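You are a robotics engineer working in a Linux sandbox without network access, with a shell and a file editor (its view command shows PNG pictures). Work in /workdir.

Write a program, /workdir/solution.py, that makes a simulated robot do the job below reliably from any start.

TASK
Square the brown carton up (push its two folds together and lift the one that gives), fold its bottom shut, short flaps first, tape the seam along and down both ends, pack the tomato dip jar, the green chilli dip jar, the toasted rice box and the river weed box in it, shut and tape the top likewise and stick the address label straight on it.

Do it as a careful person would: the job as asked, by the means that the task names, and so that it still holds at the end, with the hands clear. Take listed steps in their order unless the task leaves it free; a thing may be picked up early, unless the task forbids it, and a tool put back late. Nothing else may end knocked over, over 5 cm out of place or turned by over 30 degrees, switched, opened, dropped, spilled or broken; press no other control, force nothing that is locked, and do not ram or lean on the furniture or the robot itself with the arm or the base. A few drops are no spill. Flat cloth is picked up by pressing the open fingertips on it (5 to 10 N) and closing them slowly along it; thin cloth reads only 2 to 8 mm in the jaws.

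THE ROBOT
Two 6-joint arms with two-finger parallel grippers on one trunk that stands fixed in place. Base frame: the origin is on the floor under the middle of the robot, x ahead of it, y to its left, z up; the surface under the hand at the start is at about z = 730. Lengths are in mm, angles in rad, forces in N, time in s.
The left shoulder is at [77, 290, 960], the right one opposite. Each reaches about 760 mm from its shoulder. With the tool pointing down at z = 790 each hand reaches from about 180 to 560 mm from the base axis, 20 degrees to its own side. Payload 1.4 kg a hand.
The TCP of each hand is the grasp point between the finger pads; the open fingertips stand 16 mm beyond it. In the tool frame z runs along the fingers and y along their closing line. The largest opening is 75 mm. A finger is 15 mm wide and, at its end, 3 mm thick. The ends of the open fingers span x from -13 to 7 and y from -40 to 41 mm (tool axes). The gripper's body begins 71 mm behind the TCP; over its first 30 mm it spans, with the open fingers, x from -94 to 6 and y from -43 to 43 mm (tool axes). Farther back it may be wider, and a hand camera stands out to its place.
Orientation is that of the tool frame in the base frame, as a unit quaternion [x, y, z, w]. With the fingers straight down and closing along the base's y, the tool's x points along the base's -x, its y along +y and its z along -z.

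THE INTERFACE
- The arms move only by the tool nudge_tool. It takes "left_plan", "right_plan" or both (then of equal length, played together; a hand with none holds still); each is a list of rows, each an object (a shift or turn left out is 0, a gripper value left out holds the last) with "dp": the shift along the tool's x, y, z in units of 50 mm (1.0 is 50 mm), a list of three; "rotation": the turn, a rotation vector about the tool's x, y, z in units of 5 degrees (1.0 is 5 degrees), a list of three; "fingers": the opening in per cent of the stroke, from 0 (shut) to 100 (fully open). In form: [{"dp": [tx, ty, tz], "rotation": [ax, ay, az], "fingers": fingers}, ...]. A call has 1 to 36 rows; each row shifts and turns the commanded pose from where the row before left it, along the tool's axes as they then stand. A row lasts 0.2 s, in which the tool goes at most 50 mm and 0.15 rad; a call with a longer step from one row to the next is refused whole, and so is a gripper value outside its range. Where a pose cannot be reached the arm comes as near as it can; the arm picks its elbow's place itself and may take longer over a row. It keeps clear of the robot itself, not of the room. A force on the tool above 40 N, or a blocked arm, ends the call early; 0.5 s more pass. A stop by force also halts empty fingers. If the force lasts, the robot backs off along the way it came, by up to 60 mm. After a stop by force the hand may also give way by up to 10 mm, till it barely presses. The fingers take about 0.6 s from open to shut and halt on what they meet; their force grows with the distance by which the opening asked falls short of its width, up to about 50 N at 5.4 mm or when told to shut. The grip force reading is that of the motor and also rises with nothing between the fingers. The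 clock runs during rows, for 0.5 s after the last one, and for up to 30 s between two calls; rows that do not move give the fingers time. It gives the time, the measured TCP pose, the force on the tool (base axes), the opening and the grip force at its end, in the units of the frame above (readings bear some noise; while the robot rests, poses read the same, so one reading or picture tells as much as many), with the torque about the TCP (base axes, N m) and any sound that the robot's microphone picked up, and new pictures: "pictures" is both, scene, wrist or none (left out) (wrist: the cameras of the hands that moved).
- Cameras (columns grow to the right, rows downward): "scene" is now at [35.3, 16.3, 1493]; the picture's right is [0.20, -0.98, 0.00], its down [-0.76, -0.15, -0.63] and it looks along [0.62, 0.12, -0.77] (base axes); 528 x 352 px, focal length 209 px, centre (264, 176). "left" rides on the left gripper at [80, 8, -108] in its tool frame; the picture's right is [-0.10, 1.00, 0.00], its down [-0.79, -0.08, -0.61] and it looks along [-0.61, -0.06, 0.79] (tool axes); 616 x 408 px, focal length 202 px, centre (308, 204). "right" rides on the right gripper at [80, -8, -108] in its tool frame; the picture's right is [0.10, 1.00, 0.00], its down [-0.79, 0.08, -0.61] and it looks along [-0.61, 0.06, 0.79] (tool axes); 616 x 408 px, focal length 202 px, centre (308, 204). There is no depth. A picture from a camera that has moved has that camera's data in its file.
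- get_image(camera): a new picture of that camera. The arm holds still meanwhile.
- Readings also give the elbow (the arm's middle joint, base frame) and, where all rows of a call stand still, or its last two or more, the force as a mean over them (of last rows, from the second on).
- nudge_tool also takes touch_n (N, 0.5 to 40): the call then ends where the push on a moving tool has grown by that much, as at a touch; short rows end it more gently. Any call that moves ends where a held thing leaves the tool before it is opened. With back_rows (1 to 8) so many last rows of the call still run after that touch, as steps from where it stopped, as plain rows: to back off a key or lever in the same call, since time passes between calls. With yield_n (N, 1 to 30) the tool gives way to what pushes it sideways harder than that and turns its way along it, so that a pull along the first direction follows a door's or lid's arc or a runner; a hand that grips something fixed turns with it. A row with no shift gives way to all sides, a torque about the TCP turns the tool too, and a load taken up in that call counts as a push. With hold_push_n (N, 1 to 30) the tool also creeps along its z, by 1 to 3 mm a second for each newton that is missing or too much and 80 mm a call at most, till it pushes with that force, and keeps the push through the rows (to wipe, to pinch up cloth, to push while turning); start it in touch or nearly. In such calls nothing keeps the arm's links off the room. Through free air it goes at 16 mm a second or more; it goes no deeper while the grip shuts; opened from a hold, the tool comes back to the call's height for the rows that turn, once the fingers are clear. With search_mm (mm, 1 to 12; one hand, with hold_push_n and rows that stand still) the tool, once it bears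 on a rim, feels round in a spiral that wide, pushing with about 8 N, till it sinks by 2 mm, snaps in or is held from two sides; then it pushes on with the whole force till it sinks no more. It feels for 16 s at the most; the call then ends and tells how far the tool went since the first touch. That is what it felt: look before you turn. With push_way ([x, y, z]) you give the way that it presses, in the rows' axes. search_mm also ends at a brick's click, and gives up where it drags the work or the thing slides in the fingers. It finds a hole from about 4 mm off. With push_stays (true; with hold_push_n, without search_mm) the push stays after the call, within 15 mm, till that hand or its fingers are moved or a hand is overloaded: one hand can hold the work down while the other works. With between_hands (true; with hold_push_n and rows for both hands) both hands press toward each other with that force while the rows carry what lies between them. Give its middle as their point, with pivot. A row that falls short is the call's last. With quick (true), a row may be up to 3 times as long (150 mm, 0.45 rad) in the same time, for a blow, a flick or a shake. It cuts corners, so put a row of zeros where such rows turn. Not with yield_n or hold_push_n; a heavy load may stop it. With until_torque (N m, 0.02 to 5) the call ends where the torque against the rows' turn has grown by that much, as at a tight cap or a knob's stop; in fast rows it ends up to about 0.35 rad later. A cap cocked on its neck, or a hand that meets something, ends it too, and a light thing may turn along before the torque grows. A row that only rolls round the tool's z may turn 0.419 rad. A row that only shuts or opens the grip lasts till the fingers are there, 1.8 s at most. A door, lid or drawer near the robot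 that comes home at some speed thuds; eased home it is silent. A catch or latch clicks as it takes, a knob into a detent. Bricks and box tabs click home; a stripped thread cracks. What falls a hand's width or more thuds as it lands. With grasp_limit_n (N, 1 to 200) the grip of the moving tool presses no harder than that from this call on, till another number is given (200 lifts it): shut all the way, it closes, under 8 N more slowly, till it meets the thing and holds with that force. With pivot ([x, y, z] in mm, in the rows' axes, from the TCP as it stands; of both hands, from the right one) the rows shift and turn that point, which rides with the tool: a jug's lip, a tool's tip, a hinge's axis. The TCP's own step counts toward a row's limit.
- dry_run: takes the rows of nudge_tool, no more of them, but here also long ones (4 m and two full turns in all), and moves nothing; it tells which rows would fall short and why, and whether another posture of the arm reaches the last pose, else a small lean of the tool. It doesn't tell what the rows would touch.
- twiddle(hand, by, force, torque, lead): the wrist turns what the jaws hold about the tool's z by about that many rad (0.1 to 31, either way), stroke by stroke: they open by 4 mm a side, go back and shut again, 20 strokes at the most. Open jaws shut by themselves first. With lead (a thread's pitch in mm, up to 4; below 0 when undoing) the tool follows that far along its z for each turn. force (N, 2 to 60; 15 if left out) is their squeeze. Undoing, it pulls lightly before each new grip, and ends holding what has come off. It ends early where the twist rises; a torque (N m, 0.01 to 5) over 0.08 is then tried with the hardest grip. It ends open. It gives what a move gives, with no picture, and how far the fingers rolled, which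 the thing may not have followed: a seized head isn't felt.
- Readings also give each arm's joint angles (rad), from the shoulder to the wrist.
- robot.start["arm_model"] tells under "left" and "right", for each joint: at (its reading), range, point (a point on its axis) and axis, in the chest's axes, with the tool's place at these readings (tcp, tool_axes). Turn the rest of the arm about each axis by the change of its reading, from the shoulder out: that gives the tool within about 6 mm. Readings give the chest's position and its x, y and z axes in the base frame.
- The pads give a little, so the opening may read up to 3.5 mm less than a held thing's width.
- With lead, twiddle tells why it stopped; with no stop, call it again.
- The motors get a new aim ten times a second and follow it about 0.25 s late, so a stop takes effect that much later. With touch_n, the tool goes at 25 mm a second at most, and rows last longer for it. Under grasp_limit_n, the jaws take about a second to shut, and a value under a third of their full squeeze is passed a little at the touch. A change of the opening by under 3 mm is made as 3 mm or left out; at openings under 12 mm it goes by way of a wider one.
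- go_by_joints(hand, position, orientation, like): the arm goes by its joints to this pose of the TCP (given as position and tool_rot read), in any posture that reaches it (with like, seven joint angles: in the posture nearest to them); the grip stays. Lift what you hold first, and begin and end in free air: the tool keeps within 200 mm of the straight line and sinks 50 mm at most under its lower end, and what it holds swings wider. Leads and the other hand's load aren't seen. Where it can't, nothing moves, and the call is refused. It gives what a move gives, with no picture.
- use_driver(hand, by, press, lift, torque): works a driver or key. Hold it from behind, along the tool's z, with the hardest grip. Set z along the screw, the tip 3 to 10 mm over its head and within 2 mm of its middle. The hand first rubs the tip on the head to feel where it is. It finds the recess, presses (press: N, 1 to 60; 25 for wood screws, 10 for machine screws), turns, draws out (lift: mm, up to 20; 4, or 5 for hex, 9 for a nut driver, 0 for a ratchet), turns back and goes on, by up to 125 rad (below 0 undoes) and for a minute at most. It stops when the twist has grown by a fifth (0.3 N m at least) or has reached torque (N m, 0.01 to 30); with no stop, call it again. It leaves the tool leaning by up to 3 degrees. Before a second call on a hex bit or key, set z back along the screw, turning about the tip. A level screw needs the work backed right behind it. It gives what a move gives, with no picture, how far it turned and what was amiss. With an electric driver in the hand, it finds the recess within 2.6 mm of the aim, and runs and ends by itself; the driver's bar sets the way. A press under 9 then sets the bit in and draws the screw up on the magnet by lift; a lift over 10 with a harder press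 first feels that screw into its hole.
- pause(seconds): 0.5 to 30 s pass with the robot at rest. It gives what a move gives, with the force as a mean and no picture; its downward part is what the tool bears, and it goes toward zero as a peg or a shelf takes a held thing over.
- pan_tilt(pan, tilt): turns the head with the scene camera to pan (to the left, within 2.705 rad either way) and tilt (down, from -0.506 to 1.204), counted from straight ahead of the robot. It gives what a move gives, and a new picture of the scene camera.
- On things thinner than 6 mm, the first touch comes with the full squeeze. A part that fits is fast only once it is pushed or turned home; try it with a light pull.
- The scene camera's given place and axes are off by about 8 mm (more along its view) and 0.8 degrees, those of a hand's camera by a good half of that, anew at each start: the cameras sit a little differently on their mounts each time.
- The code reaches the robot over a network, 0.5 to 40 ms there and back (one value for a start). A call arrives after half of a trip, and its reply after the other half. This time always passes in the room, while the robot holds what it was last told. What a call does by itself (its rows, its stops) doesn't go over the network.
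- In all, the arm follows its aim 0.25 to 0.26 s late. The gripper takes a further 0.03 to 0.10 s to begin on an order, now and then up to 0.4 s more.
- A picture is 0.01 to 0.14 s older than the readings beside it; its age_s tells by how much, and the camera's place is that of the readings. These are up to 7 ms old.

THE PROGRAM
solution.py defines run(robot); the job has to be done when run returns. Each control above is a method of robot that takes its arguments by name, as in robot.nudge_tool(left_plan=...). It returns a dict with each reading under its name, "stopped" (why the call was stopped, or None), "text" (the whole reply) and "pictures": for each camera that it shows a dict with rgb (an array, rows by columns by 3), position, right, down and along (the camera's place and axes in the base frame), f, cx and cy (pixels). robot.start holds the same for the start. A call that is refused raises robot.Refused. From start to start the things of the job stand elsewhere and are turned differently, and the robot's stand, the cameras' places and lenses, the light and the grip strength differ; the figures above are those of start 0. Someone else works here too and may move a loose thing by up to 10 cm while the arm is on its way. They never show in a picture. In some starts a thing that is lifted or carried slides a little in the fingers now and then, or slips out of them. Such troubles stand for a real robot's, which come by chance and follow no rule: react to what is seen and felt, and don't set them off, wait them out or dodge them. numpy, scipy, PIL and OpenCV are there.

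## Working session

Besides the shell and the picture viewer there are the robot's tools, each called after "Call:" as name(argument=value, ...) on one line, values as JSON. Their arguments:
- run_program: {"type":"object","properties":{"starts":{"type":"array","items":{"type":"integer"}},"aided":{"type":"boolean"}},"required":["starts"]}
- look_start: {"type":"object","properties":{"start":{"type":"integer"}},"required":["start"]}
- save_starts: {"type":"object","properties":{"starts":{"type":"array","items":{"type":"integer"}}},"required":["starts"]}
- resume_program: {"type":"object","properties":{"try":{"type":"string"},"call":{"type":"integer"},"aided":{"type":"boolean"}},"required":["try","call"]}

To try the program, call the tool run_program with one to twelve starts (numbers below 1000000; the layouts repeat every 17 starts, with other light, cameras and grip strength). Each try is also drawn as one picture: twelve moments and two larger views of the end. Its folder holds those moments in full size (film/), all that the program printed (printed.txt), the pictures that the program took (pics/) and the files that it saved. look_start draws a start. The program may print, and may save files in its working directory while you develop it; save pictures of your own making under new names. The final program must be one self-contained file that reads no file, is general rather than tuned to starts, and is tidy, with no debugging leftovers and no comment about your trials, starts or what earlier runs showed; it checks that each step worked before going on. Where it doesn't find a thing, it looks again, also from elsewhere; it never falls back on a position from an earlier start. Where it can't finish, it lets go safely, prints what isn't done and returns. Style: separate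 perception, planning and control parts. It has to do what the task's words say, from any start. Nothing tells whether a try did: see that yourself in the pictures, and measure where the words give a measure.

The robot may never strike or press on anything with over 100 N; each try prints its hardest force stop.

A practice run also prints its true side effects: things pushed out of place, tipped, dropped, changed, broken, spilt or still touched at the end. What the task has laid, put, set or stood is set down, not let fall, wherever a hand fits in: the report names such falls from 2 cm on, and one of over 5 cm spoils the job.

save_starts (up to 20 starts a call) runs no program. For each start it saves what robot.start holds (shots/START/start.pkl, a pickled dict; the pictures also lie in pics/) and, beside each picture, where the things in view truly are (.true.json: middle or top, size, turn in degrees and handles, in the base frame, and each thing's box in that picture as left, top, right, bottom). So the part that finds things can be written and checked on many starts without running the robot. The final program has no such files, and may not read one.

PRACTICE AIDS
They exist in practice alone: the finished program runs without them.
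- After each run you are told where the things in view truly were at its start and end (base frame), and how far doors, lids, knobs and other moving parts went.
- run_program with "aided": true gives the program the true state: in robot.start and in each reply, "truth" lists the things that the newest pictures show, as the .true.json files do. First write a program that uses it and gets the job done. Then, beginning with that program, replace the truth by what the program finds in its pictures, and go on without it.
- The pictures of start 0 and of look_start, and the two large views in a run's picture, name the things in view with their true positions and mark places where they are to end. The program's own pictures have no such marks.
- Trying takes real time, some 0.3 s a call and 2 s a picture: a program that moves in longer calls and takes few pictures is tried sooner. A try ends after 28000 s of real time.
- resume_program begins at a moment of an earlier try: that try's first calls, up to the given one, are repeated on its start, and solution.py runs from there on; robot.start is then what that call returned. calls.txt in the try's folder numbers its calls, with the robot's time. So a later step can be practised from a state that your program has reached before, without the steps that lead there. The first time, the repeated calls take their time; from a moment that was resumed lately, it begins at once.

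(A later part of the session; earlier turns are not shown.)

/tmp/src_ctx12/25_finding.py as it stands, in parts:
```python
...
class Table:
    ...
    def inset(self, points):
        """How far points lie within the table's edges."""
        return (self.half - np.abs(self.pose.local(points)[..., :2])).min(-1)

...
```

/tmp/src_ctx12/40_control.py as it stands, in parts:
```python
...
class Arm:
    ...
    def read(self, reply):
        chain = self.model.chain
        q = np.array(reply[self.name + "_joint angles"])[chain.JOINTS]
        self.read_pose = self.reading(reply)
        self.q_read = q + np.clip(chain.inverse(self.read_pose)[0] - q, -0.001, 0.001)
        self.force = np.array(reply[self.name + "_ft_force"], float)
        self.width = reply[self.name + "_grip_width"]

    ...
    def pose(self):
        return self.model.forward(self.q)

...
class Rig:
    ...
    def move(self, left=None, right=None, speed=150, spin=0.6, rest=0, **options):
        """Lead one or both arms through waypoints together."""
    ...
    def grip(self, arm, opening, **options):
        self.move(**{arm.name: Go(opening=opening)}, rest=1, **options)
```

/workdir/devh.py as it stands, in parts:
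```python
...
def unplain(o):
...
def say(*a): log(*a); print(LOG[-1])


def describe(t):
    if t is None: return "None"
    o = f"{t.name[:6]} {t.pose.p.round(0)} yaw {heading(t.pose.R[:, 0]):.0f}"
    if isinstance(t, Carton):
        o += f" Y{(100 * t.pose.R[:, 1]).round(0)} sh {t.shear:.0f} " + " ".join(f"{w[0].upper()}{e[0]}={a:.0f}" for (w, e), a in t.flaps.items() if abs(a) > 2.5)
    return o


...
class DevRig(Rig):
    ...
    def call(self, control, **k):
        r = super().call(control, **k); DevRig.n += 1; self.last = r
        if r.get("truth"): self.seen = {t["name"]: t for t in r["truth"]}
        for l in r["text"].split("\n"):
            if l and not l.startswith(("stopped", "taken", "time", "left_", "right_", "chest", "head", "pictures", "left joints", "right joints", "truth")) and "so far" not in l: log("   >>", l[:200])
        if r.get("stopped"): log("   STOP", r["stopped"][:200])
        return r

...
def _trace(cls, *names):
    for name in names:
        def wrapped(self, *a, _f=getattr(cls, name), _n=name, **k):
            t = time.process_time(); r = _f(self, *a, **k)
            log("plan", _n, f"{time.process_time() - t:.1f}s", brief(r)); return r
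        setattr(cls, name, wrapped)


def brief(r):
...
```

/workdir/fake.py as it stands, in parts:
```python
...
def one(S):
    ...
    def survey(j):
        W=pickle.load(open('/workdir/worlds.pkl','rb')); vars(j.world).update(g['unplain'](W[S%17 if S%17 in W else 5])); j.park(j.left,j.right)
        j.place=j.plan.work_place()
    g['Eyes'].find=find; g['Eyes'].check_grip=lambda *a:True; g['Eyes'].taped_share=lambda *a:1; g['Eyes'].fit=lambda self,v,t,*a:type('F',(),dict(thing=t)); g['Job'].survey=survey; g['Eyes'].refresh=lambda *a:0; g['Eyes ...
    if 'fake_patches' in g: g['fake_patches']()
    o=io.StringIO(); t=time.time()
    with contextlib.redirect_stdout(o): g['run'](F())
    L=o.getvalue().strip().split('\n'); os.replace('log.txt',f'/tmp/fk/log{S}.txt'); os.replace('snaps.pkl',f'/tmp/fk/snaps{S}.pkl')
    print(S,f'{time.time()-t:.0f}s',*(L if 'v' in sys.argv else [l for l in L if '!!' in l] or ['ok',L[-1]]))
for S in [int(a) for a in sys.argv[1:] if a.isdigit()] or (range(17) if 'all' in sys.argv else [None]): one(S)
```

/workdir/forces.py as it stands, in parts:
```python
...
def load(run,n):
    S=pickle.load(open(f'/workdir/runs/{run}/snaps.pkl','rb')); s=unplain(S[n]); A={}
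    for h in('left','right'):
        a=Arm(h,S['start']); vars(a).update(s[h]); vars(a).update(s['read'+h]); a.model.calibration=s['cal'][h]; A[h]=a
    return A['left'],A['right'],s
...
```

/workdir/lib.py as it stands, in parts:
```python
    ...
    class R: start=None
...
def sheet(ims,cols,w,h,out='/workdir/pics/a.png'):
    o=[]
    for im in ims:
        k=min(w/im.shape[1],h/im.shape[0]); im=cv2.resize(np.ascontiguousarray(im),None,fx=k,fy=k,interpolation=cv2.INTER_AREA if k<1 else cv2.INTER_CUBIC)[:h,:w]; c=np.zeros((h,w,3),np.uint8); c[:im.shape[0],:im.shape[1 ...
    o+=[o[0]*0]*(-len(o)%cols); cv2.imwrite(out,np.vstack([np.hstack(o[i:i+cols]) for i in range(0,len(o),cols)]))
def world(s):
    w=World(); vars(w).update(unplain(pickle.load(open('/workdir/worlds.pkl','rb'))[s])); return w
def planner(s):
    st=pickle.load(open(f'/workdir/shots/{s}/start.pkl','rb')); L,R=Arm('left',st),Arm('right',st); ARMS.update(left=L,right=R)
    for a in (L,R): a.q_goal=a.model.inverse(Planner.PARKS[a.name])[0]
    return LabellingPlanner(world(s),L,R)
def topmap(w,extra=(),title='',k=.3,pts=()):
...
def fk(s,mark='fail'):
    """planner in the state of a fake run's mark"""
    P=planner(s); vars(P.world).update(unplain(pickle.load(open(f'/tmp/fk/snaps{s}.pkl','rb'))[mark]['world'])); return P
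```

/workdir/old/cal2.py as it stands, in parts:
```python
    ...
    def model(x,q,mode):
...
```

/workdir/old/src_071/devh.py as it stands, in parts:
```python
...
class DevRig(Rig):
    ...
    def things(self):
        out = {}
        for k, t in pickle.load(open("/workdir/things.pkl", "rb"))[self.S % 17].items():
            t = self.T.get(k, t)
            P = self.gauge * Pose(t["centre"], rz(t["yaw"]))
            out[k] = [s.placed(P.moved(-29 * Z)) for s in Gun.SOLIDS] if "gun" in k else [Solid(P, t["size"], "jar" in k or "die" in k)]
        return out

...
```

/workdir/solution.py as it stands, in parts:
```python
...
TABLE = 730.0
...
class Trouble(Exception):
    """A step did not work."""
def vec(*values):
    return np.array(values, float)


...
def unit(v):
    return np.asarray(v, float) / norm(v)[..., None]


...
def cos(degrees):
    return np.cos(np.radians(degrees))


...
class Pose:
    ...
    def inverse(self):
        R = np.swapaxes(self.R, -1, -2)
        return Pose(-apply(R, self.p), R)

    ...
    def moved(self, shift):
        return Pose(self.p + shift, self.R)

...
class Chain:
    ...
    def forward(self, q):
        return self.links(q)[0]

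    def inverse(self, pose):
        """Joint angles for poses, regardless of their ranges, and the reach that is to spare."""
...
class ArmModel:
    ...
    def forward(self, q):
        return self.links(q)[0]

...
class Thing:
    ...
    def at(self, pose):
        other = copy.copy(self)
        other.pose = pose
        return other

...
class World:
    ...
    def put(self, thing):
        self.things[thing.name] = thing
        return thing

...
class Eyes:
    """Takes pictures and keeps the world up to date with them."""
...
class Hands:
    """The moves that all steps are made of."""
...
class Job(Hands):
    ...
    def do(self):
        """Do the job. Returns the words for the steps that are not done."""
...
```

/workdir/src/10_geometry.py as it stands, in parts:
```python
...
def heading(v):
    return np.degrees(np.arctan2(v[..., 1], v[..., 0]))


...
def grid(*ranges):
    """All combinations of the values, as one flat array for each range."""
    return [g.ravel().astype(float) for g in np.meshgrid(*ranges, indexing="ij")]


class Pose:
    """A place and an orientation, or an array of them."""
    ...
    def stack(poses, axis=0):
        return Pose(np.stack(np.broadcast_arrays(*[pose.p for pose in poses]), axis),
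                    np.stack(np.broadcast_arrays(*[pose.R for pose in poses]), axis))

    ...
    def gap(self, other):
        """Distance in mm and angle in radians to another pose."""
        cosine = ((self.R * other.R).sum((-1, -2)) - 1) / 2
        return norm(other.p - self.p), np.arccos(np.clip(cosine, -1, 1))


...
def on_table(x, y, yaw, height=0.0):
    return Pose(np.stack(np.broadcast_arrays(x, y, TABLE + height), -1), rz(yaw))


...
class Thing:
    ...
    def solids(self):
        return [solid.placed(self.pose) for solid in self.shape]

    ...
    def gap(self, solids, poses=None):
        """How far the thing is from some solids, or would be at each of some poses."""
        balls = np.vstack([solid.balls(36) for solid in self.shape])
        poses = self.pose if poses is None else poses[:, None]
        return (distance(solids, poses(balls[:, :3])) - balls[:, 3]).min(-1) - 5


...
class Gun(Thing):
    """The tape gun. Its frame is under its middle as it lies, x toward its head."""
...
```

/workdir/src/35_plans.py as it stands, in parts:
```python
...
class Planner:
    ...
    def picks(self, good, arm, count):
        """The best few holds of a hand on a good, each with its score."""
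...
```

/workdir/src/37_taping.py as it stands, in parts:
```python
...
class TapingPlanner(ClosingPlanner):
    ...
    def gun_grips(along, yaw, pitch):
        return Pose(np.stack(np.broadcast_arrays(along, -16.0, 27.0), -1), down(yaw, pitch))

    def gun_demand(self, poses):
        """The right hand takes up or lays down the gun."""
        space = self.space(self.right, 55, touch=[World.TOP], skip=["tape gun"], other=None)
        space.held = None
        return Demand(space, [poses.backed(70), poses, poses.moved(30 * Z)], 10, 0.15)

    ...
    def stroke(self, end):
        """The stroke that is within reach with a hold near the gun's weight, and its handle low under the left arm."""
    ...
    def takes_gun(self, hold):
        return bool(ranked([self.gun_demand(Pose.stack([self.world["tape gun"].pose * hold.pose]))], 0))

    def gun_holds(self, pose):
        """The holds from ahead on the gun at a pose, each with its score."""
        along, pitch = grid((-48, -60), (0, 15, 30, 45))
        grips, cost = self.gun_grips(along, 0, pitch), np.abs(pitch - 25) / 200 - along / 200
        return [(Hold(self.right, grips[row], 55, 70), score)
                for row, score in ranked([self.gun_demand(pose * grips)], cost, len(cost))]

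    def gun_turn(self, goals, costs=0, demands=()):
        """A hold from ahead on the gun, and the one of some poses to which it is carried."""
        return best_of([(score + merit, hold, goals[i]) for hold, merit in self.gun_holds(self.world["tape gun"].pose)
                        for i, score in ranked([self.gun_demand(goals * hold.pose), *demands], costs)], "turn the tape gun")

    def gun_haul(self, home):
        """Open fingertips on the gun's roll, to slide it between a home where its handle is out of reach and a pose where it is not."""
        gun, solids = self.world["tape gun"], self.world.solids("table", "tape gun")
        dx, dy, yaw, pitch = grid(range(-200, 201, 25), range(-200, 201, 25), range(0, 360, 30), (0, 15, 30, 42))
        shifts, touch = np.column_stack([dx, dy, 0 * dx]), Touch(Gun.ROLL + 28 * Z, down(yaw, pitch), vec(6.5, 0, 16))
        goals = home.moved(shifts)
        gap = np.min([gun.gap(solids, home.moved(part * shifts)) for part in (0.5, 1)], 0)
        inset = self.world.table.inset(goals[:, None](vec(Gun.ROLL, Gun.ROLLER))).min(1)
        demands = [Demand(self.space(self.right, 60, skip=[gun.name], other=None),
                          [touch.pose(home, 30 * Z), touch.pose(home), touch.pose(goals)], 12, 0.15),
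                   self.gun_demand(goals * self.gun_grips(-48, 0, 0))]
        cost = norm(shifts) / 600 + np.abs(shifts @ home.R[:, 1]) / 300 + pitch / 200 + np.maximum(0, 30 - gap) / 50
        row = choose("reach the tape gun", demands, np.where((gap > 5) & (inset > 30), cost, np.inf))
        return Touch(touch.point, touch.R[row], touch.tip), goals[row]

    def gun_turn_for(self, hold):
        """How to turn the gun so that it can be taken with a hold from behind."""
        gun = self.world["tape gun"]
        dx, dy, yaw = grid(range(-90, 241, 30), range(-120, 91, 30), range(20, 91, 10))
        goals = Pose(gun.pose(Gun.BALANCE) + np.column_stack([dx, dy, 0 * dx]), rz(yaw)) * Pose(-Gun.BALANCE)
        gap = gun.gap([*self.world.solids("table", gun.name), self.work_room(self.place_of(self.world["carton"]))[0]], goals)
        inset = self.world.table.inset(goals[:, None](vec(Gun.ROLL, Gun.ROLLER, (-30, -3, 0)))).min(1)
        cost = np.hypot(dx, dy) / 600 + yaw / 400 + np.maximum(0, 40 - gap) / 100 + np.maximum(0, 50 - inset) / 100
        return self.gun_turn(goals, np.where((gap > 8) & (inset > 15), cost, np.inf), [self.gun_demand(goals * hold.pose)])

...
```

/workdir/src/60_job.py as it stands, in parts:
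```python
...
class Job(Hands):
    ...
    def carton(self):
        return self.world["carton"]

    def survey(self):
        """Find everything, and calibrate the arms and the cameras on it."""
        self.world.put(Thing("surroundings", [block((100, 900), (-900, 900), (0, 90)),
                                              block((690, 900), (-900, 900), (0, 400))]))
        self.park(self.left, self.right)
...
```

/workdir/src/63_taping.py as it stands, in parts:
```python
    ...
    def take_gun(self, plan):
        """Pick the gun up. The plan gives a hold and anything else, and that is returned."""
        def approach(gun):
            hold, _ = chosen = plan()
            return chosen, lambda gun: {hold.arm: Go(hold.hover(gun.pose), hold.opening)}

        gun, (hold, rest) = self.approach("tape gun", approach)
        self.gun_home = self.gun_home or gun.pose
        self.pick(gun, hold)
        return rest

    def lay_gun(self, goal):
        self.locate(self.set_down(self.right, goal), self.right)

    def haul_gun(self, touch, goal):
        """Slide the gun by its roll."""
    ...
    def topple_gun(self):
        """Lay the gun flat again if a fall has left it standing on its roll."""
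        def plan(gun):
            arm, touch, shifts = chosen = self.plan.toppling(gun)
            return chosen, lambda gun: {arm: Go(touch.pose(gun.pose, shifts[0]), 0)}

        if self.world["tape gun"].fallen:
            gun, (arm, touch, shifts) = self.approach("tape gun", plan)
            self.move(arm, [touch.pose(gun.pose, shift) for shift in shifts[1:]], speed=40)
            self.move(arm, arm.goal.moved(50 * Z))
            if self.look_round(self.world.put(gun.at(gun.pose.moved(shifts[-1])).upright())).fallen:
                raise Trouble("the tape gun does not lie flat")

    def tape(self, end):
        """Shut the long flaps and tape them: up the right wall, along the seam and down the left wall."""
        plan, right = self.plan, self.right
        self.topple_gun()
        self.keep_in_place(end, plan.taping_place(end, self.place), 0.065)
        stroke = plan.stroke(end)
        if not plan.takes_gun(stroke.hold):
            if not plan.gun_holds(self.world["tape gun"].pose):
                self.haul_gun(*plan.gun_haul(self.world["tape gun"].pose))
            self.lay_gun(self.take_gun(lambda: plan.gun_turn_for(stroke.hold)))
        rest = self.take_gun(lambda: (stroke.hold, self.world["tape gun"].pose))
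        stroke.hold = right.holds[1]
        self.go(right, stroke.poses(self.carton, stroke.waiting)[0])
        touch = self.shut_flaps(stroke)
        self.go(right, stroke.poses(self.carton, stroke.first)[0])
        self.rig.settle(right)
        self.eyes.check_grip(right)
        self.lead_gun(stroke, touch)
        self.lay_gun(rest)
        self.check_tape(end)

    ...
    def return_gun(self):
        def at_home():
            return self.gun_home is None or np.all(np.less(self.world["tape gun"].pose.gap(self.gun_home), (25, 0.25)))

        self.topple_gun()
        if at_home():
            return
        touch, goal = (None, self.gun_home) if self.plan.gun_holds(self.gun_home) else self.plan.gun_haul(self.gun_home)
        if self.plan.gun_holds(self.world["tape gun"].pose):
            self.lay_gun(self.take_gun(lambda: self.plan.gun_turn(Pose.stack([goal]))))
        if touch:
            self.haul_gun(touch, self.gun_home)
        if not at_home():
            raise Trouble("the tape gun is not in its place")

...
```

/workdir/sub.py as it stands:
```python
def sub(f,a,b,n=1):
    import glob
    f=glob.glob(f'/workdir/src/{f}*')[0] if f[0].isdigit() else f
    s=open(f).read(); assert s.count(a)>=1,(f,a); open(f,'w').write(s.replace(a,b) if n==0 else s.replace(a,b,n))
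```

```bash
cd /workdir && cat > /tmp/e.py <<'EOF'
from sub import sub
sub('35','''near, free, and its lid to the arm."""''','''near, free, and its lid half to the arm."""''')
sub('35','''np.min([(unit(way) * spots.R[..., 2]).sum(1) + np.abs''','''np.min([np.abs(0.5 + (unit(way) * spots.R[..., 2]).sum(1)) + np.abs''')
EOF
python /tmp/e.py; sed -n 110,262p src/40_control.py
cat > x.py <<'EOF'
TRIES=5
GUN_DROP=(68,71,73,75,77,79,0,3); JAR_DROP=(69,72,74,76,80,68,71,1,3)
def main(j):
    todo={'tape gun':j.S in GUN_DROP,'green chilli dip jar':j.S in JAR_DROP}; move=j.move
    def dropping(arm,way,**o):
        caller=sys._getframe(2).f_code.co_name
        if arm.holds and todo.get(arm.holds[0].name) and o.get('speed')==100 and isinstance(way,list) and (caller=='put_in' or caller=='tape' and j.world.packed):
            t=arm.holds[0]; P=arm.model.forward(np.array([g.to for g in way]))*arm.holds[1].pose.inverse()
            ok=np.nonzero(P.R[:,2,2]<cos(55+j.S%3*12) if t.name=='tape gun' else P.p[:,2]>TABLE+100)[0]
            if len(ok):
                todo[t.name]=False; move(arm,way[:ok[0]+1],**o); say('DROP',t.name,P.p[ok[0]].round(0),P.R[ok[0],2,2].round(2))
                j.rig.grip(arm,t.GIRTH+24); j.rig.call('pause',seconds=2); raise Trouble('dropped on purpose')
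        return move(arm,way,**o)
    j.move=dropping
    among=j.eyes.find_among
    def logged(G,*a):
        r=among(G,*a)
        if not isinstance(G[0],Carton): say('AMONG',describe(r),r and r.pose.R[:,2].round(2),r and r.pose.R[2].round(2),'TRUE',[(v['centre'],v['yaw'],v['tilt']) for n,v in j.rig.seen.items() if n.endswith(G[0].name)])
        return r
    j.eyes.find_among=logged
    say('undone',j.do())
def fake_patches():
    n=[0]
    def among(self,G,*a):
        if isinstance(G[0],Carton): return self.world.put(G[0])
        n[0]+=1; k=sys._getframe(3).f_code.co_name!='topple_gun'; t=G[k]
        return self.world.put(t.at(t.pose.moved(vec(0,-70,0))) if k and isinstance(t,Jar) else t)
    Eyes.find_among=among; globals()['TRIES']=4
_trace(TapingPlanner,'toppling')
EOF
export OMP_NUM_THREADS=1 OPENBLAS_NUM_THREADS=1; cat src/*.py devh.py x.py > solution.py; (timeout 200 python fake.py 0 v > /tmp/f1.txt 2>&1 & timeout 200 python fake.py 3 v > /tmp/f2.txt 2>&1; wait); cut -c1-1500 /tmp/f1.txt /tmp/f2.txt
```

```text
        self.to, self.opening, self.push, self.at = to, opening, push, at


class Rig:
    """Moves the arms in true coordinates and takes calibrated pictures."""

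    def __init__(self, robot):
        self.robot = robot
        self.left, self.right = Arm("left", robot.start), Arm("right", robot.start)
        self.arms = {"left": self.left, "right": self.right}
        self.calibration = Calibration({name: arm.model for name, arm in self.arms.items()})
        self.balances = {name: View(name, picture).balance() for name, picture in robot.start["pictures"].items()}
        self.heard = ""

    def call(self, control, **arguments):
        try:
            reply = getattr(self.robot, control)(**arguments)
        except self.robot.Refused as refusal:
            raise Trouble(f"the robot refused a call: {refusal}") from None
        if "left_position" in reply:
            for arm in self.arms.values():
                arm.read(reply)
        self.heard += "".join(line for line in reply["text"].splitlines() if line.startswith("heard"))
        return reply

    def look(self, camera):
        view = View(camera, self.call("get_image", camera=camera)["pictures"][camera])
        if camera in self.arms:
            view.q, view.opening = self.arms[camera].q_flexed, self.arms[camera].width
        view.pose = self.calibration.camera(view)
        view.cast, view.table_level = self.balances[camera]
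        view.blockers = np.vstack([np.column_stack(body_balls(arm.model, arm.q, arm.width, arm.held))
                                   for arm in self.arms.values()])
        return view

    def move(self, left=None, right=None, speed=150, spin=0.6, rest=0, **options):
        """Lead one or both arms through waypoints together."""
        ways = {arm: way if isinstance(way, list) else [way]
                for arm, way in ((self.left, left), (self.right, right)) if way is not None}
        steps = {arm: [(arm.q_goal, arm.lead, arm.fingers)] for arm in ways}
        for i in range(max(map(len, ways.values()))):
            legs = {arm: way[i] if i < len(way) else Go() for arm, way in ways.items()}
            legs = {arm: leg if isinstance(leg, Go) else Go(leg) for arm, leg in legs.items()}
            count = max(self.rows_needed(arm, steps[arm][-1], leg, speed / 5, spin / 5)
                        for arm, leg in legs.items())
            for arm, leg in legs.items():
                steps[arm] += self.interpolate(arm, steps[arm][-1], leg, count)
                arm.push = arm.push if leg.push is None else leg.push
        steps = {arm: rows[1:] + rows[-1:] * rest for arm, rows in steps.items()}
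        for first in range(0, len(next(iter(steps.values()))), 36):
            self.play({arm: rows[first:first + 36] for arm, rows in steps.items()}, options)

    @staticmethod
    def lead_for(arm, q, leg, lead):
        if leg.push is None:
            return lead
        lead = arm.model.lead(q, leg.push, leg.at)
        return lead / np.maximum(1, arm.model.strain(lead))

    @staticmethod
    def joints_along(arm, q, leg, parts):
        if leg.to is None:
            return np.tile(q, (len(parts), 1))
        if isinstance(leg.to, np.ndarray):
            return q + (leg.to - q) * parts[:, None]
        joints, margin = arm.model.inverse(arm.model.forward(q).towards(leg.to, parts))
        if margin[parts > 0].min() < -0.08:
            raise Trouble(f"the {arm.name} hand cannot reach a place")
        return joints

    def rows_needed(self, arm, before, leg, shift, angle):
        q, lead, _ = before
        parts = np.linspace(0, 1, 9)
        joints = self.joints_along(arm, q, leg, parts)
        joints = joints + lead + (self.lead_for(arm, joints, leg, lead) - lead) * parts[:, None]
        poses = arm.model.forward(joints)
        length, turned = 8 * np.max(poses[:-1].gap(poses[1:]), 1)
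        swing = 8 * np.abs(np.diff(joints, axis=0)).max()
        return max(1, int(np.ceil(max(length / shift, turned / angle, swing / 0.25) - 1e-6)))

    def interpolate(self, arm, before, leg, count):
        q, lead, fingers = before
        if leg.opening is not None:
            fingers = float(np.clip(leg.opening / 0.75, 0, 100))
        parts = np.arange(1, count + 1) / count
        joints = self.joints_along(arm, q, leg, parts)
        leads = lead + (self.lead_for(arm, joints, leg, lead) - lead) * parts[:, None]
        return [(q, lead, fingers) for q, lead in zip(joints, leads)]

    def play(self, steps, options):
        plans, ends = {}, {}
        for arm, rows in steps.items():
            plan, command, fingers, chain = [], arm.command, arm.told_fingers, arm.model.chain
            for q, lead, opening in rows:
                q_command = np.clip(arm.model.read_joints(q) + lead + arm.carrying(q) + arm.trim,
                                    chain.low + 0.003, chain.high - 0.003)
                pose = chain.forward(q_command)
                length, angle = command.gap(pose)
                pose = command.towards(pose, min(1, 49 / (length + 1e-6), 0.148 / (angle + 1e-6)))
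                step = command.inverse() * pose
                plan.append({"dp": (step.p / 50).tolist(),
                             "rotation": (np.degrees(log_rot(step.R)) / 5).tolist()})
                if opening != fingers:
                    plan[-1]["fingers"] = fingers = opening
                command = pose
            plans[arm.name + "_plan"], ends[arm] = plan, (command, q_command, *rows[-1])
        reply = self.call("nudge_tool", **plans, **options)
        shortfalls = [float(mm) + 200 * float(rad) for mm, rad in re.findall(r"short by ([\d.]+) mm and ([\d.]+) rad", reply["text"])]
        for arm, end in ends.items():
            arm.command, arm.q_command, arm.q_goal, arm.lead, arm.fingers = end
            arm.told_fingers, arm.adrift = arm.fingers, arm.adrift or bool(shortfalls)
            if reply["stopped"]:
                arm.forget_command()
        if reply["stopped"]:
            raise Trouble(f"a move ended early: {reply['stopped']}")
        if max(shortfalls, default=0) > 45:
            raise Trouble("a place was out of reach")

    def anchor(self, arm):
        """In free air, give the command as an absolute pose: stops and limits make it drift."""
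        arm.trim, arm.adrift = np.zeros(6), False
        arm.q_command = arm.model.read_joints(arm.q_goal) + arm.carrying(arm.q_goal)
        arm.command = arm.model.chain.forward(arm.q_command)
        reply = self.call("go_by_joints", hand=arm.name, position=arm.command.p.tolist(),
                          orientation=Rotation.from_matrix(arm.command.R).as_quat().tolist(),
                          like=np.insert(arm.q_command, 2, 0).tolist())
        if reply["stopped"]:
            arm.forget_command()
            raise Trouble(f"a move ended early: {reply['stopped']}")

    def settle(self, *arms, within=1.0, tries=3):
        """In free air, make up for friction and load till the tools are at their goals."""
        for _ in range(tries):
            late = [arm for arm in arms if np.linalg.norm(arm.lag) > within]
            if not late:
                return
            for arm in late:
                arm.trim = np.clip(arm.trim + 0.9 * (arm.q_goal - arm.q), -0.2, 0.2)
            self.move(**{arm.name: Go() for arm in late})

    def bear(self, speed=120, **legs):
        """Move tools that rest on something and change their forces, in steps that the robot allows."""
        arms = {self.arms[name]: leg for name, leg in legs.items()}
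        before = {arm: (arm.goal, arm.push) for arm in arms}
        steps = max(arm.lead_of(leg.push - arm.push, leg.at) / (26 if arm.lead_of(leg.push, leg.at) < 70 else 13)
                    for arm, leg in arms.items())
        for part in np.linspace(0, 1, 2 + int(steps))[1:]:
            self.move(speed=speed, **{arm.name: Go(arms[arm].to and pose.towards(arms[arm].to, part), arms[arm].opening,
                                                   push + (arms[arm].push - push) * part, arms[arm].at)
                                      for arm, (pose, push) in before.items()})

    def grip(self, arm, opening, **options):
        self.move(**{arm.name: Go(opening=opening)}, rest=1, **options)
0 38s [453] DROP tape gun [ 580. -429.  855.] 0.46 Trouble with the step 'tape its top': dropped on purpose [469] AMONG tape g [ 615. -429.  818.] yaw 120 [-0.9 -0.5  0. ] [-0.8 -0.6  0. ] TRUE [] [479] AMONG tape g [ 669. -397.  730.] yaw 120 [0. 0. 1.] [0. 0. 1.] TRUE [] Trouble with the step 'tape its top': no way was found to reach the tape gun Trouble with the step 'tape its top': no way was found to reach the tape gun [491] !! tape2 Trouble('no way was found to reach the tape gun') tape:3357 wrapped:3762 gun_haul:2072 choose:1384 best_of:1379 calls 491
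3 41s [395] DROP green chilli dip jar [363.  -8. 844.] 1.0 Trouble with the step 'pack the green chilli dip jar': dropped on purpose [411] AMONG green  [363. -78. 757.] yaw -115 [-0.9  0.4 -0.1] [ 0.   1.  -0.1] TRUE [] Trouble with the step 'pack the green chilli dip jar': the green chilli dip jar is not in the carton Trouble with the step 'pack the green chilli dip jar': the green chilli dip jar is not in the carton [423] !! chilli Trouble('the green chilli dip jar is not in the carton') pack:3454 calls 423
```

```bash
cd /workdir && grep -h "DROP gun" runs/124_start*/log.txt | cut -c1-200; cat > /tmp/s.py <<'EOF'
from lib import *
ims=[]
for s in (0,3):
    P=fk(s); ims.append(topmap(P.world,title=s,k=.55))
sheet(ims,2,590,420)
EOF
python - < /tmp/s.py; grep -n "low way" /tmp/fk/log0.txt /tmp/fk/log3.txt | cut -c1-220
```

```text
[97] DROP gun f0.75 at [ 555. -390.  863.] tilt 80 []
[95] DROP gun f0.75 at [ 569. -406.  852.] tilt 86 []
[92] DROP gun f1.0 at [ 628. -289.  958.] tilt 90 []
[97] DROP gun f0.5 at [ 554. -418.  829.] tilt 53 []
[97] DROP gun f1.0 at [ 621. -289.  880.] tilt 90 []
[96] DROP gun f0.5 at [ 546. -424.  856.] tilt 58 []
[95] DROP gun f0.75 at [ 569. -364.  858.] tilt 87 []
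[91] DROP gun f1.0 at [ 623. -290.  955.] tilt 89 []
[95] DROP gun f0.5 at [ 457. -450.  829.] tilt 51 []
[93] DROP gun f1.0 at [ 619. -290.  881.] tilt 89 []
/tmp/fk/log0.txt:16:[10] low way 4506 0.2s [495  43  66] [450  43  66] [435  44  66] [435  44  66] [408  61  66] [391  73  66]
/tmp/fk/log0.txt:186:[145] low way 4474 0.4s [ 492 -507   57] [ 492 -507   57] [ 499 -519   57] [ 509 -537   57] [ 514 -547   57] [ 517 -553   57]
/tmp/fk/log0.txt:200:[156] low way 2458 0.1s [ 529 -554   74] [ 593 -533  135] [ 618 -470  185] [ 617 -391  229] [ 627 -331  286] [ 623 -290  325]
/tmp/fk/log0.txt:217:[170] low way 4556 0.3s [ 623 -289  322] [ 620 -286  313] [ 619 -285  310]
/tmp/fk/log0.txt:280:[231] low way 2383 0.1s [327  62 315] [327  62 333] [ 404 -157  287] [ 519 -486  210] [ 511 -532  118] [ 506 -562   57]
/tmp/fk/log0.txt:341:[278] low way 3056 0.1s [319  46 115] [357  11 175] [372 -13 222] [374 -31 263] [419 -56 263] [449 -73 263]
/tmp/fk/log0.txt:367:[297] low way 4744 0.1s [346 157  92] [328 143  92] [316 133  92]
/tmp/fk/log0.txt:383:[309] low way 2409 0.2s [330 103 129] [372  12 230] [385 -29 263] [383 -47 263] [397 -84 263] [ 407 -108  263]
/tmp/fk/log0.txt:409:[328] low way 4693 0.2s [384  70  66] [363  59  66] [347  51  66] [333  44  66] [331  43  66]
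/tmp/fk/log0.txt:425:[340] low way 3513 0.2s [334  44  77] [327  40  99] [332  39 156] [342  39 230] [432 -51 236] [ 493 -111  240]
/tmp/fk/log0.txt:451:[359] low way 4575 0.2s [457 152  61] [446 147  61] [410 128  61] [361 103  61] [361 103  61] [361 103  61]
/tmp/fk/log0.txt:467:[371] low way 3796 0.2s [366  99  67] [366  99  78] [343  54 137] [308 -15 222] [397 -90 229] [ 457 -141  234]
/tmp/fk/log0.txt:573:[452] low way 2440 0.2s [ 530 -530   93] [ 583 -451  191] [ 601 -422  230] [ 597 -413  231] [ 618 -340  242] [ 624 -290  251]
/tmp/fk/log3.txt:16:[10] low way 4130 1.9s [426  31  92] [419 -69  92] [ 405 -268  116] [ 387 -516  152] [ 387 -516  116] [ 387 -516   92]
/tmp/fk/log3.txt:54:[38] low way 4736 0.2s [373 146  92] [365 152  92] [360 156  92] [357 159  92]
/tmp/fk/log3.txt:70:[50] low way 4178 0.7s [663 -51  66] [ 608 -101   66] [ 555 -263  106] [ 503 -481  166] [ 487 -520  106] [ 477 -546   66]
/tmp/fk/log3.txt:152:[120] low way 4670 0.6s [ 387 -510  104] [ 387 -493  140] [ 388 -398  128] [ 391 -264   92] [ 388 -253   92] [ 387 -246   92]
/tmp/fk/log3.txt:182:[141] low way 4552 2.8s None
/tmp/fk/log3.txt:298:[229] low way 4631 0.4s [ 486 -471   57] [ 496 -493   57] [ 503 -509   57] [ 509 -522   57]
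/tmp/fk/log3.txt:312:[240] low way 2505 0.1s [ 505 -526   76] [ 518 -523  127] [ 535 -492  167] [ 549 -441  201] [ 608 -356  272] [ 623 -290  325]
/tmp/fk/log3.txt:330:[255] low way 4556 0.3s [ 623 -289  322] [ 620 -286  313] [ 619 -285  310]
/tmp/fk/log3.txt:393:[316] low way 2393 0.2s [327  62 315] [327  62 333] [ 401 -145  287] [ 511 -455  210] [ 503 -501  118] [ 498 -531   57]
/tmp/fk/log3.txt:454:[363] low way 4161 0.4s [ 389 -240  129] [ 396 -222  229] [ 418 -159  263] [449 -73 263] [449 -73 263] [449 -73 263]
/tmp/fk/log3.txt:480:[382] low way 4378 0.2s [357 159  98] [357 159 116] [357  96 122] [357   1 122] [357  -3 104] [357  -6  92]
/tmp/fk/log3.txt:496:[394] low way 3164 0.1s [358  -8 123] [360 -13 207] [364 -21 243] [369 -31 256] [392 -77 260] [ 406 -108  263]
```

View /workdir/pics/a.png

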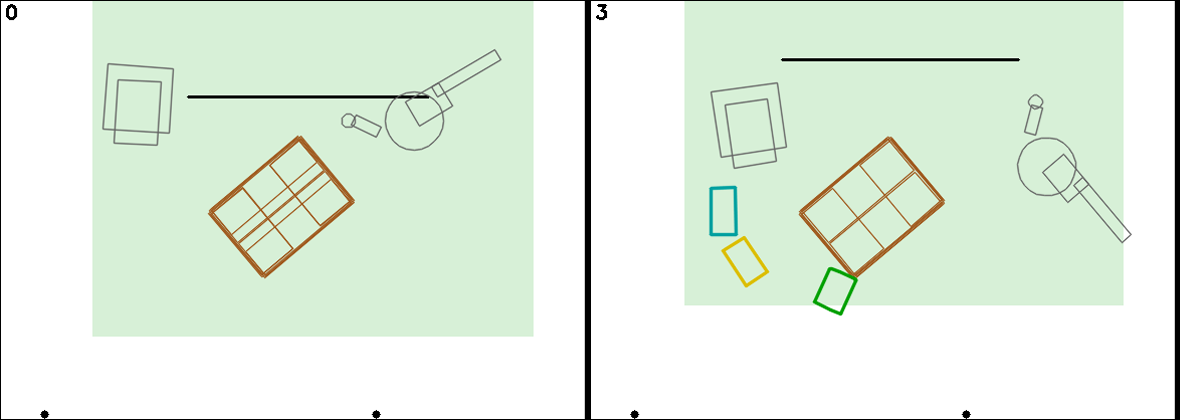

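```bash
cd /workdir && cat > /tmp/e.py <<'EOF'
from sub import sub
sub('37','''        """The holds from ahead on the gun at a pose, each with its score."""
        along, pitch = grid((-48, -60), (0, 15, 30, 45))
        grips, cost = self.gun_grips(along, 0, pitch), np.abs(pitch - 25) / 200 - along / 200
''','''        """The holds on the gun at a pose, each with its score. Those from ahead, near its weight, are the better ones."""
        along, yaw, pitch = grid((-48, -60), (0, 180), (0, 15, 30, 45))
        grips, cost = self.gun_grips(along - yaw / 12, yaw, pitch), np.abs(pitch - 25) / 200 - along / 200 + yaw / 90
''')
sub('37','''        """A hold from ahead on the gun, and the one of some poses to which it is carried."""''','''        """A hold on the gun, and the one of some poses to which it is carried."""''')
sub('37','''self.gun_demand(goals * self.gun_grips(-48, 0, 0))]''','''self.gun_demand(goals * self.gun_grips(-48, 180 * (home.R[0, 0] < 0), 0))]''')
sub('37','''        """How to turn the gun so that it can be taken with a hold from behind."""''','''        """How to turn the gun so that it can be taken with another hold."""''')
sub('37','''grid(range(-90, 241, 30), range(-120, 91, 30), range(20, 91, 10))''','''grid(range(-210, 241, 30), range(-210, 91, 30), range(20, 91, 10))''')
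sub('63','''    def tape(self, end):
''','''    def ready_gun(self, *holds):
        """Slide and turn the gun, as far as needed, till the right hand can take it with one of some holds."""
        plan = self.plan
        if not (any(map(plan.takes_gun, holds)) or plan.gun_holds(self.gun.pose)):
            self.haul_gun(*plan.gun_haul(self.gun.pose))
        if not any(map(plan.takes_gun, holds)):
            self.lay_gun(self.take_gun(lambda: plan.gun_turn_for(holds[0])))

    def tape(self, end):
''')
sub('63','''        if not plan.takes_gun(stroke.hold):
            if not plan.gun_holds(self.world["tape gun"].pose):
                self.haul_gun(*plan.gun_haul(self.world["tape gun"].pose))
            self.lay_gun(self.take_gun(lambda: plan.gun_turn_for(stroke.hold)))
''','''        self.ready_gun(stroke.hold)
''')
sub('63','''        if self.plan.gun_holds(self.world["tape gun"].pose):
            self.lay_gun(self.take_gun(lambda: self.plan.gun_turn(Pose.stack([goal]))))
''','''        self.ready_gun(*[hold for hold, _ in self.plan.gun_holds(goal)])
        self.lay_gun(self.take_gun(lambda: self.plan.gun_turn(Pose.stack([goal]))))
''')
sub('60','''        return self.world["carton"]
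''','''        return self.world["carton"]

    @property
    def gun(self):
        return self.world["tape gun"]
''')
import re
s=open('/workdir/src/63_taping.py').read(); open('/workdir/src/63_taping.py','w').write(s.replace('self.world["tape gun"]','self.gun'))
EOF
python /tmp/e.py; cat > /tmp/s.py <<'EOF'
from lib import *
K=int(sys.argv[1]); rnd=np.random.default_rng(K)
for s in (0,1,2,3,4,5,6,7,8,9,10,11)[K::2]:
    sn=pickle.load(open(f'/tmp/fz/snaps{s+3}.pkl','rb'))
    P=planner(s); vars(P.world).update(unplain(sn['fold2']['world'])); w=P.world; gun=w['tape gun']; home=unplain(sn['survey']['world'])['things']['tape gun'].pose; stroke=P.stroke('top')
    for k in range(5):
        for _ in range(300):
            p=on_table(rnd.uniform(480,680),rnd.uniform(-520,-300),rnd.uniform(70,140)); g=gun.at(p)
            if g.gap(w.solids('table',gun.name))>0 and w.table.inset(p(Gun.ROLL))>30: break
        else: continue
        w.put(g); t=time.time(); out=[]
        def ready(*holds):
            if not (any(map(P.takes_gun,holds)) or P.gun_holds(w[gun.name].pose)):
                _,goal=P.gun_haul(w[gun.name].pose); w.put(gun.at(goal)); out.append(f'haul {goal.p[:2].round(0)}')
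            if not any(map(P.takes_gun,holds)):
                h,goal=P.gun_turn_for(holds[0]); w.put(gun.at(goal)); out.append(f'turn {goal.p[:2].round(0)} {heading(goal.R[:,0]):.0f}')
        try:
            ready(stroke.hold); out.append('TAPE')
            goal=home if P.gun_holds(home) else P.gun_haul(home)[1]
            ready(*[h for h,_ in P.gun_holds(goal)]); P.gun_turn(Pose.stack([goal])); out.append('HOME')
        except Trouble as e: out.append(str(e))
        print(s,p.p[:2].round(0),f'{heading(p.R[:,0]):.0f}',f'{time.time()-t:.0f}s',*out,flush=True)
EOF
export OMP_NUM_THREADS=1 OPENBLAS_NUM_THREADS=1; (timeout 100 python - 0 < /tmp/s.py > /tmp/o0.txt 2>&1 & timeout 100 python - 1 < /tmp/s.py > /tmp/o1.txt 2>&1; wait); cat /tmp/o0.txt /tmp/o1.txt
```

```text
0 [ 607. -461.] 73 2s haul [ 532. -436.] turn [ 520. -424.] 40 TAPE HOME
0 [ 483. -341.] 134 0s turn [ 443. -426.] 50 TAPE HOME
0 [ 601. -360.] 108 0s turn [ 462. -446.] 70 TAPE HOME
0 [ 651. -513.] 121 2s haul [ 451. -413.] turn [ 421. -438.] 60 TAPE HOME
0 [ 540. -427.] 72 0s turn [ 528. -415.] 40 TAPE HOME
2 [ 603. -436.] 140 0s turn [ 474. -496.] 60 TAPE HOME
2 [ 676. -369.] 116 2s haul [ 476. -444.] turn [ 445. -435.] 50 TAPE HOME
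2 [ 618. -434.] 79 2s haul [ 543. -409.] turn [ 527. -426.] 40 TAPE HOME
2 [ 624. -404.] 92 2s haul [ 474. -454.] turn [ 450. -435.] 30 TAPE HOME
2 [ 552. -394.] 93 0s turn [ 529. -410.] 40 TAPE HOME
4 [ 599. -446.] 97 2s haul [ 474. -471.] turn [ 452. -460.] 50 TAPE HOME
4 [ 658. -470.] 114 2s haul [ 458. -420.] turn [ 431. -444.] 60 TAPE HOME
4 [ 547. -487.] 102 0s turn [ 467. -510.] 60 TAPE HOME
4 [ 639. -469.] 74 2s haul [ 539. -419.] turn [ 526. -407.] 40 TAPE HOME
4 [ 561. -476.] 76 2s haul [ 536. -426.] turn [ 522. -414.] 40 TAPE HOME
6 [ 596. -454.] 117 0s turn [ 482. -452.] 70 TAPE HOME
6 [ 501. -382.] 135 0s turn [ 460. -437.] 50 TAPE HOME
6 [ 670. -419.] 123 2s haul [ 470. -419.] turn [ 438. -444.] 60 TAPE HOME
6 [ 579. -404.] 125 0s turn [ 491. -433.] 70 TAPE HOME
6 [ 666. -495.] 121 2s haul [ 466. -420.] turn [ 436. -445.] 60 TAPE HOME
8 [ 644. -414.] 86 2s haul [ 544. -389.] turn [ 525. -435.] 40 TAPE HOME
8 [ 640. -317.] 89 2s haul [ 540. -417.] turn [ 520. -432.] 40 TAPE HOME
8 [ 588. -423.] 135 0s turn [ 465. -454.] 70 TAPE HOME
8 [ 632. -407.] 135 0s turn [ 475. -496.] 60 TAPE HOME
8 [ 549. -425.] 138 0s turn [ 511. -455.] 60 TAPE HOME
10 [ 592. -463.] 87 2s haul [ 542. -413.] turn [ 526. -403.] 50 TAPE HOME
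10 [ 658. -470.] 79 2s haul [ 533. -445.] turn [ 517. -432.] 40 TAPE HOME
10 [ 642. -397.] 90 2s haul [ 492. -447.] turn [ 471. -432.] 40 TAPE HOME
10 [ 672. -439.] 109 2s haul [ 472. -439.] turn [ 444. -428.] 50 TAPE HOME
10 [ 599. -333.] 80 2s haul [ 549. -383.] turn [ 536. -404.] 50 TAPE HOME
1 [ 670. -451.] 100 2s haul [ 470. -451.] turn [ 447. -441.] 50 TAPE HOME
1 [ 646. -430.] 108 2s haul [ 471. -455.] turn [ 443. -445.] 50 TAPE HOME
1 [ 571. -491.] 98 0s turn [ 462. -484.] 60 TAPE HOME
1 [ 521. -462.] 123 0s turn [ 489. -458.] 60 TAPE HOME
1 [ 536. -413.] 139 0s turn [ 498. -443.] 60 TAPE HOME
3 [ 672. -361.] 108 2s haul [ 472. -461.] turn [ 445. -450.] 50 TAPE HOME
3 [ 535. -485.] 138 0s turn [ 497. -484.] 60 TAPE HOME
3 [ 583. -495.] 114 0s turn [ 466. -489.] 60 TAPE HOME
3 [ 635. -385.] 134 0s turn [ 483. -447.] 70 TAPE HOME
3 [ 492. -379.] 130 0s turn [ 454. -432.] 50 TAPE HOME
5 [ 599. -463.] 129 0s turn [ 509. -433.] 70 TAPE HOME
5 [ 582. -408.] 123 0s turn [ 495. -436.] 70 TAPE HOME
5 [ 637. -478.] 126 2s haul [ 462. -428.] turn [ 426. -420.] 50 TAPE HOME
5 [ 518. -502.] 130 0s turn [ 480. -496.] 50 TAPE HOME
5 [ 652. -327.] 103 2s haul [ 477. -452.] turn [ 452. -442.] 50 TAPE HOME
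7 [ 535. -518.] 115 0s turn [ 477. -483.] 60 TAPE HOME
7 [ 485. -372.] 134 0s turn [ 444. -427.] 50 TAPE HOME
7 [ 529. -351.] 85 0s turn [ 451. -427.] 40 TAPE HOME
7 [ 646. -506.] 128 2s haul [ 471. -406.] turn [ 437. -433.] 60 TAPE HOME
7 [ 513. -437.] 92 0s turn [ 461. -423.] 40 TAPE HOME
9 [ 618. -481.] 98 2s haul [ 468. -456.] turn [ 446. -445.] 50 TAPE HOME
9 [ 481. -462.] 99 0s turn [ 458. -452.] 50 TAPE HOME
9 [ 625. -376.] 100 2s haul [ 475. -451.] turn [ 452. -441.] 50 TAPE HOME
9 [ 653. -381.] 127 2s haul [ 453. -481.] turn [ 413. -469.] 40 TAPE HOME
9 [ 548. -400.] 84 0s turn [ 530. -417.] 40 TAPE HOME
11 [ 679. -466.] 88 2s haul [ 529. -441.] turn [ 509. -427.] 40 TAPE HOME
11 [ 495. -463.] 123 0s turn [ 459. -455.] 50 TAPE HOME
11 [ 620. -492.] 96 2s haul [ 470. -467.] turn [ 443. -447.] 30 TAPE HOME
11 [ 564. -374.] 102 0s turn [ 514. -427.] 60 TAPE HOME
11 [ 553. -421.] 96 0s turn [ 529. -406.] 40 TAPE HOME
```

```bash
cd /workdir && sed -i 's/vec(0,-70,0)/vec(20,-330,0)/; s/return self.world.put(t.at(t.pose.moved(vec(20,-330,0))) if k and isinstance(t,Jar) else t)/return self.world.put(t.at(t.pose.moved(vec(20,-330,0) if isinstance(t,Jar) else vec(-60,-30,0))) if k else t)/' x.py && export OMP_NUM_THREADS=1 OPENBLAS_NUM_THREADS=1; cat src/*.py devh.py x.py > solution.py; (timeout 250 python fake.py 0 2 7 v > /tmp/f1.txt 2>&1 & timeout 250 python fake.py 3 11 1 v > /tmp/f2.txt 2>&1; wait); cut -c1-900 /tmp/f1.txt /tmp/f2.txt
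```

```text
0 42s [453] DROP tape gun [ 580. -429.  855.] 0.46 Trouble with the step 'tape its top': dropped on purpose [469] AMONG tape g [ 555. -459.  818.] yaw 120 [-0.9 -0.5  0. ] [-0.8 -0.6  0. ] TRUE [] [479] AMONG tape g [ 609. -427.  730.] yaw 120 [0. 0. 1.] [0. 0. 1.] TRUE [] [670] undone [] calls 670
2 70s [734] undone [] calls 734
7 42s [647] undone [] calls 647
3 58s [395] DROP green chilli dip jar [363.  -8. 844.] 1.0 Trouble with the step 'pack the green chilli dip jar': dropped on purpose [411] AMONG green  [ 383. -338.  757.] yaw -115 [-0.9  0.4 -0.1] [ 0.   1.  -0.1] TRUE [] [583] DROP tape gun [ 559. -450.  831.] 0.54 Trouble with the step 'tape its top': dropped on purpose [599] AMONG tape g [ 531. -492.  818.] yaw 98 [-1.  -0.1  0. ] [-0.8 -0.6  0. ] TRUE [] [609] AMONG tape g [ 592. -484.  730.] yaw 98 [0. 0. 1.] [0. 0. 1.] TRUE [] [821] undone [] calls 821
11 32s [666] undone [] calls 666
1 31s [347] DROP green chilli dip jar [375.  40. 843.] 1.0 Trouble with the step 'pack the green chilli dip jar': dropped on purpose [363] AMONG green  [ 395. -290.  757.] yaw 4 [ 0.1 -1.  -0.1] [ 0.   1.  -0.1] TRUE [] Trouble with the step 'pack the green chilli dip jar': the green chilli dip jar is not in the carton Trouble with the step 'pack the green chilli dip jar': the green chilli dip jar is not in the carton [375] !! chilli Trouble('the green chilli dip jar is not in the carton') pack:3463 calls 375
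```

```bash
cd /workdir && cat > /tmp/s.py <<'EOF'
from lib import *
P=fk(1); j=P.world['green chilli dip jar']; print(j.gap(P.world.solids('table',j.name)), [(n,round(j.gap(t.solids()))) for n,t in P.world.things.items()])
for a in (P.left,P.right): print([(brief(h.pose),round(s,2)) for h,s in P.picks(j,a,16)])
sheet([topmap(P.world,k=.6)],1,640,460)
EOF
python - < /tmp/s.py
```

```text
-10.891046711965906 [('table', -4), ('surroundings', 326), ('carton', 76), ('label feeder', 368), ('address label', 382), ('river weed box', 381), ('toasted rice box', -11), ('tape gun', 164), ('green chilli dip jar', -41)]
[]
[]
```

```bash
cd /workdir && cat src/*.py devh.py x.py > solution.py && python -c "import ast;ast.parse(open('solution.py').read())" && rm -rf /tmp/src_125 && cp -r src /tmp/src_125
```

```text
(no output)
```

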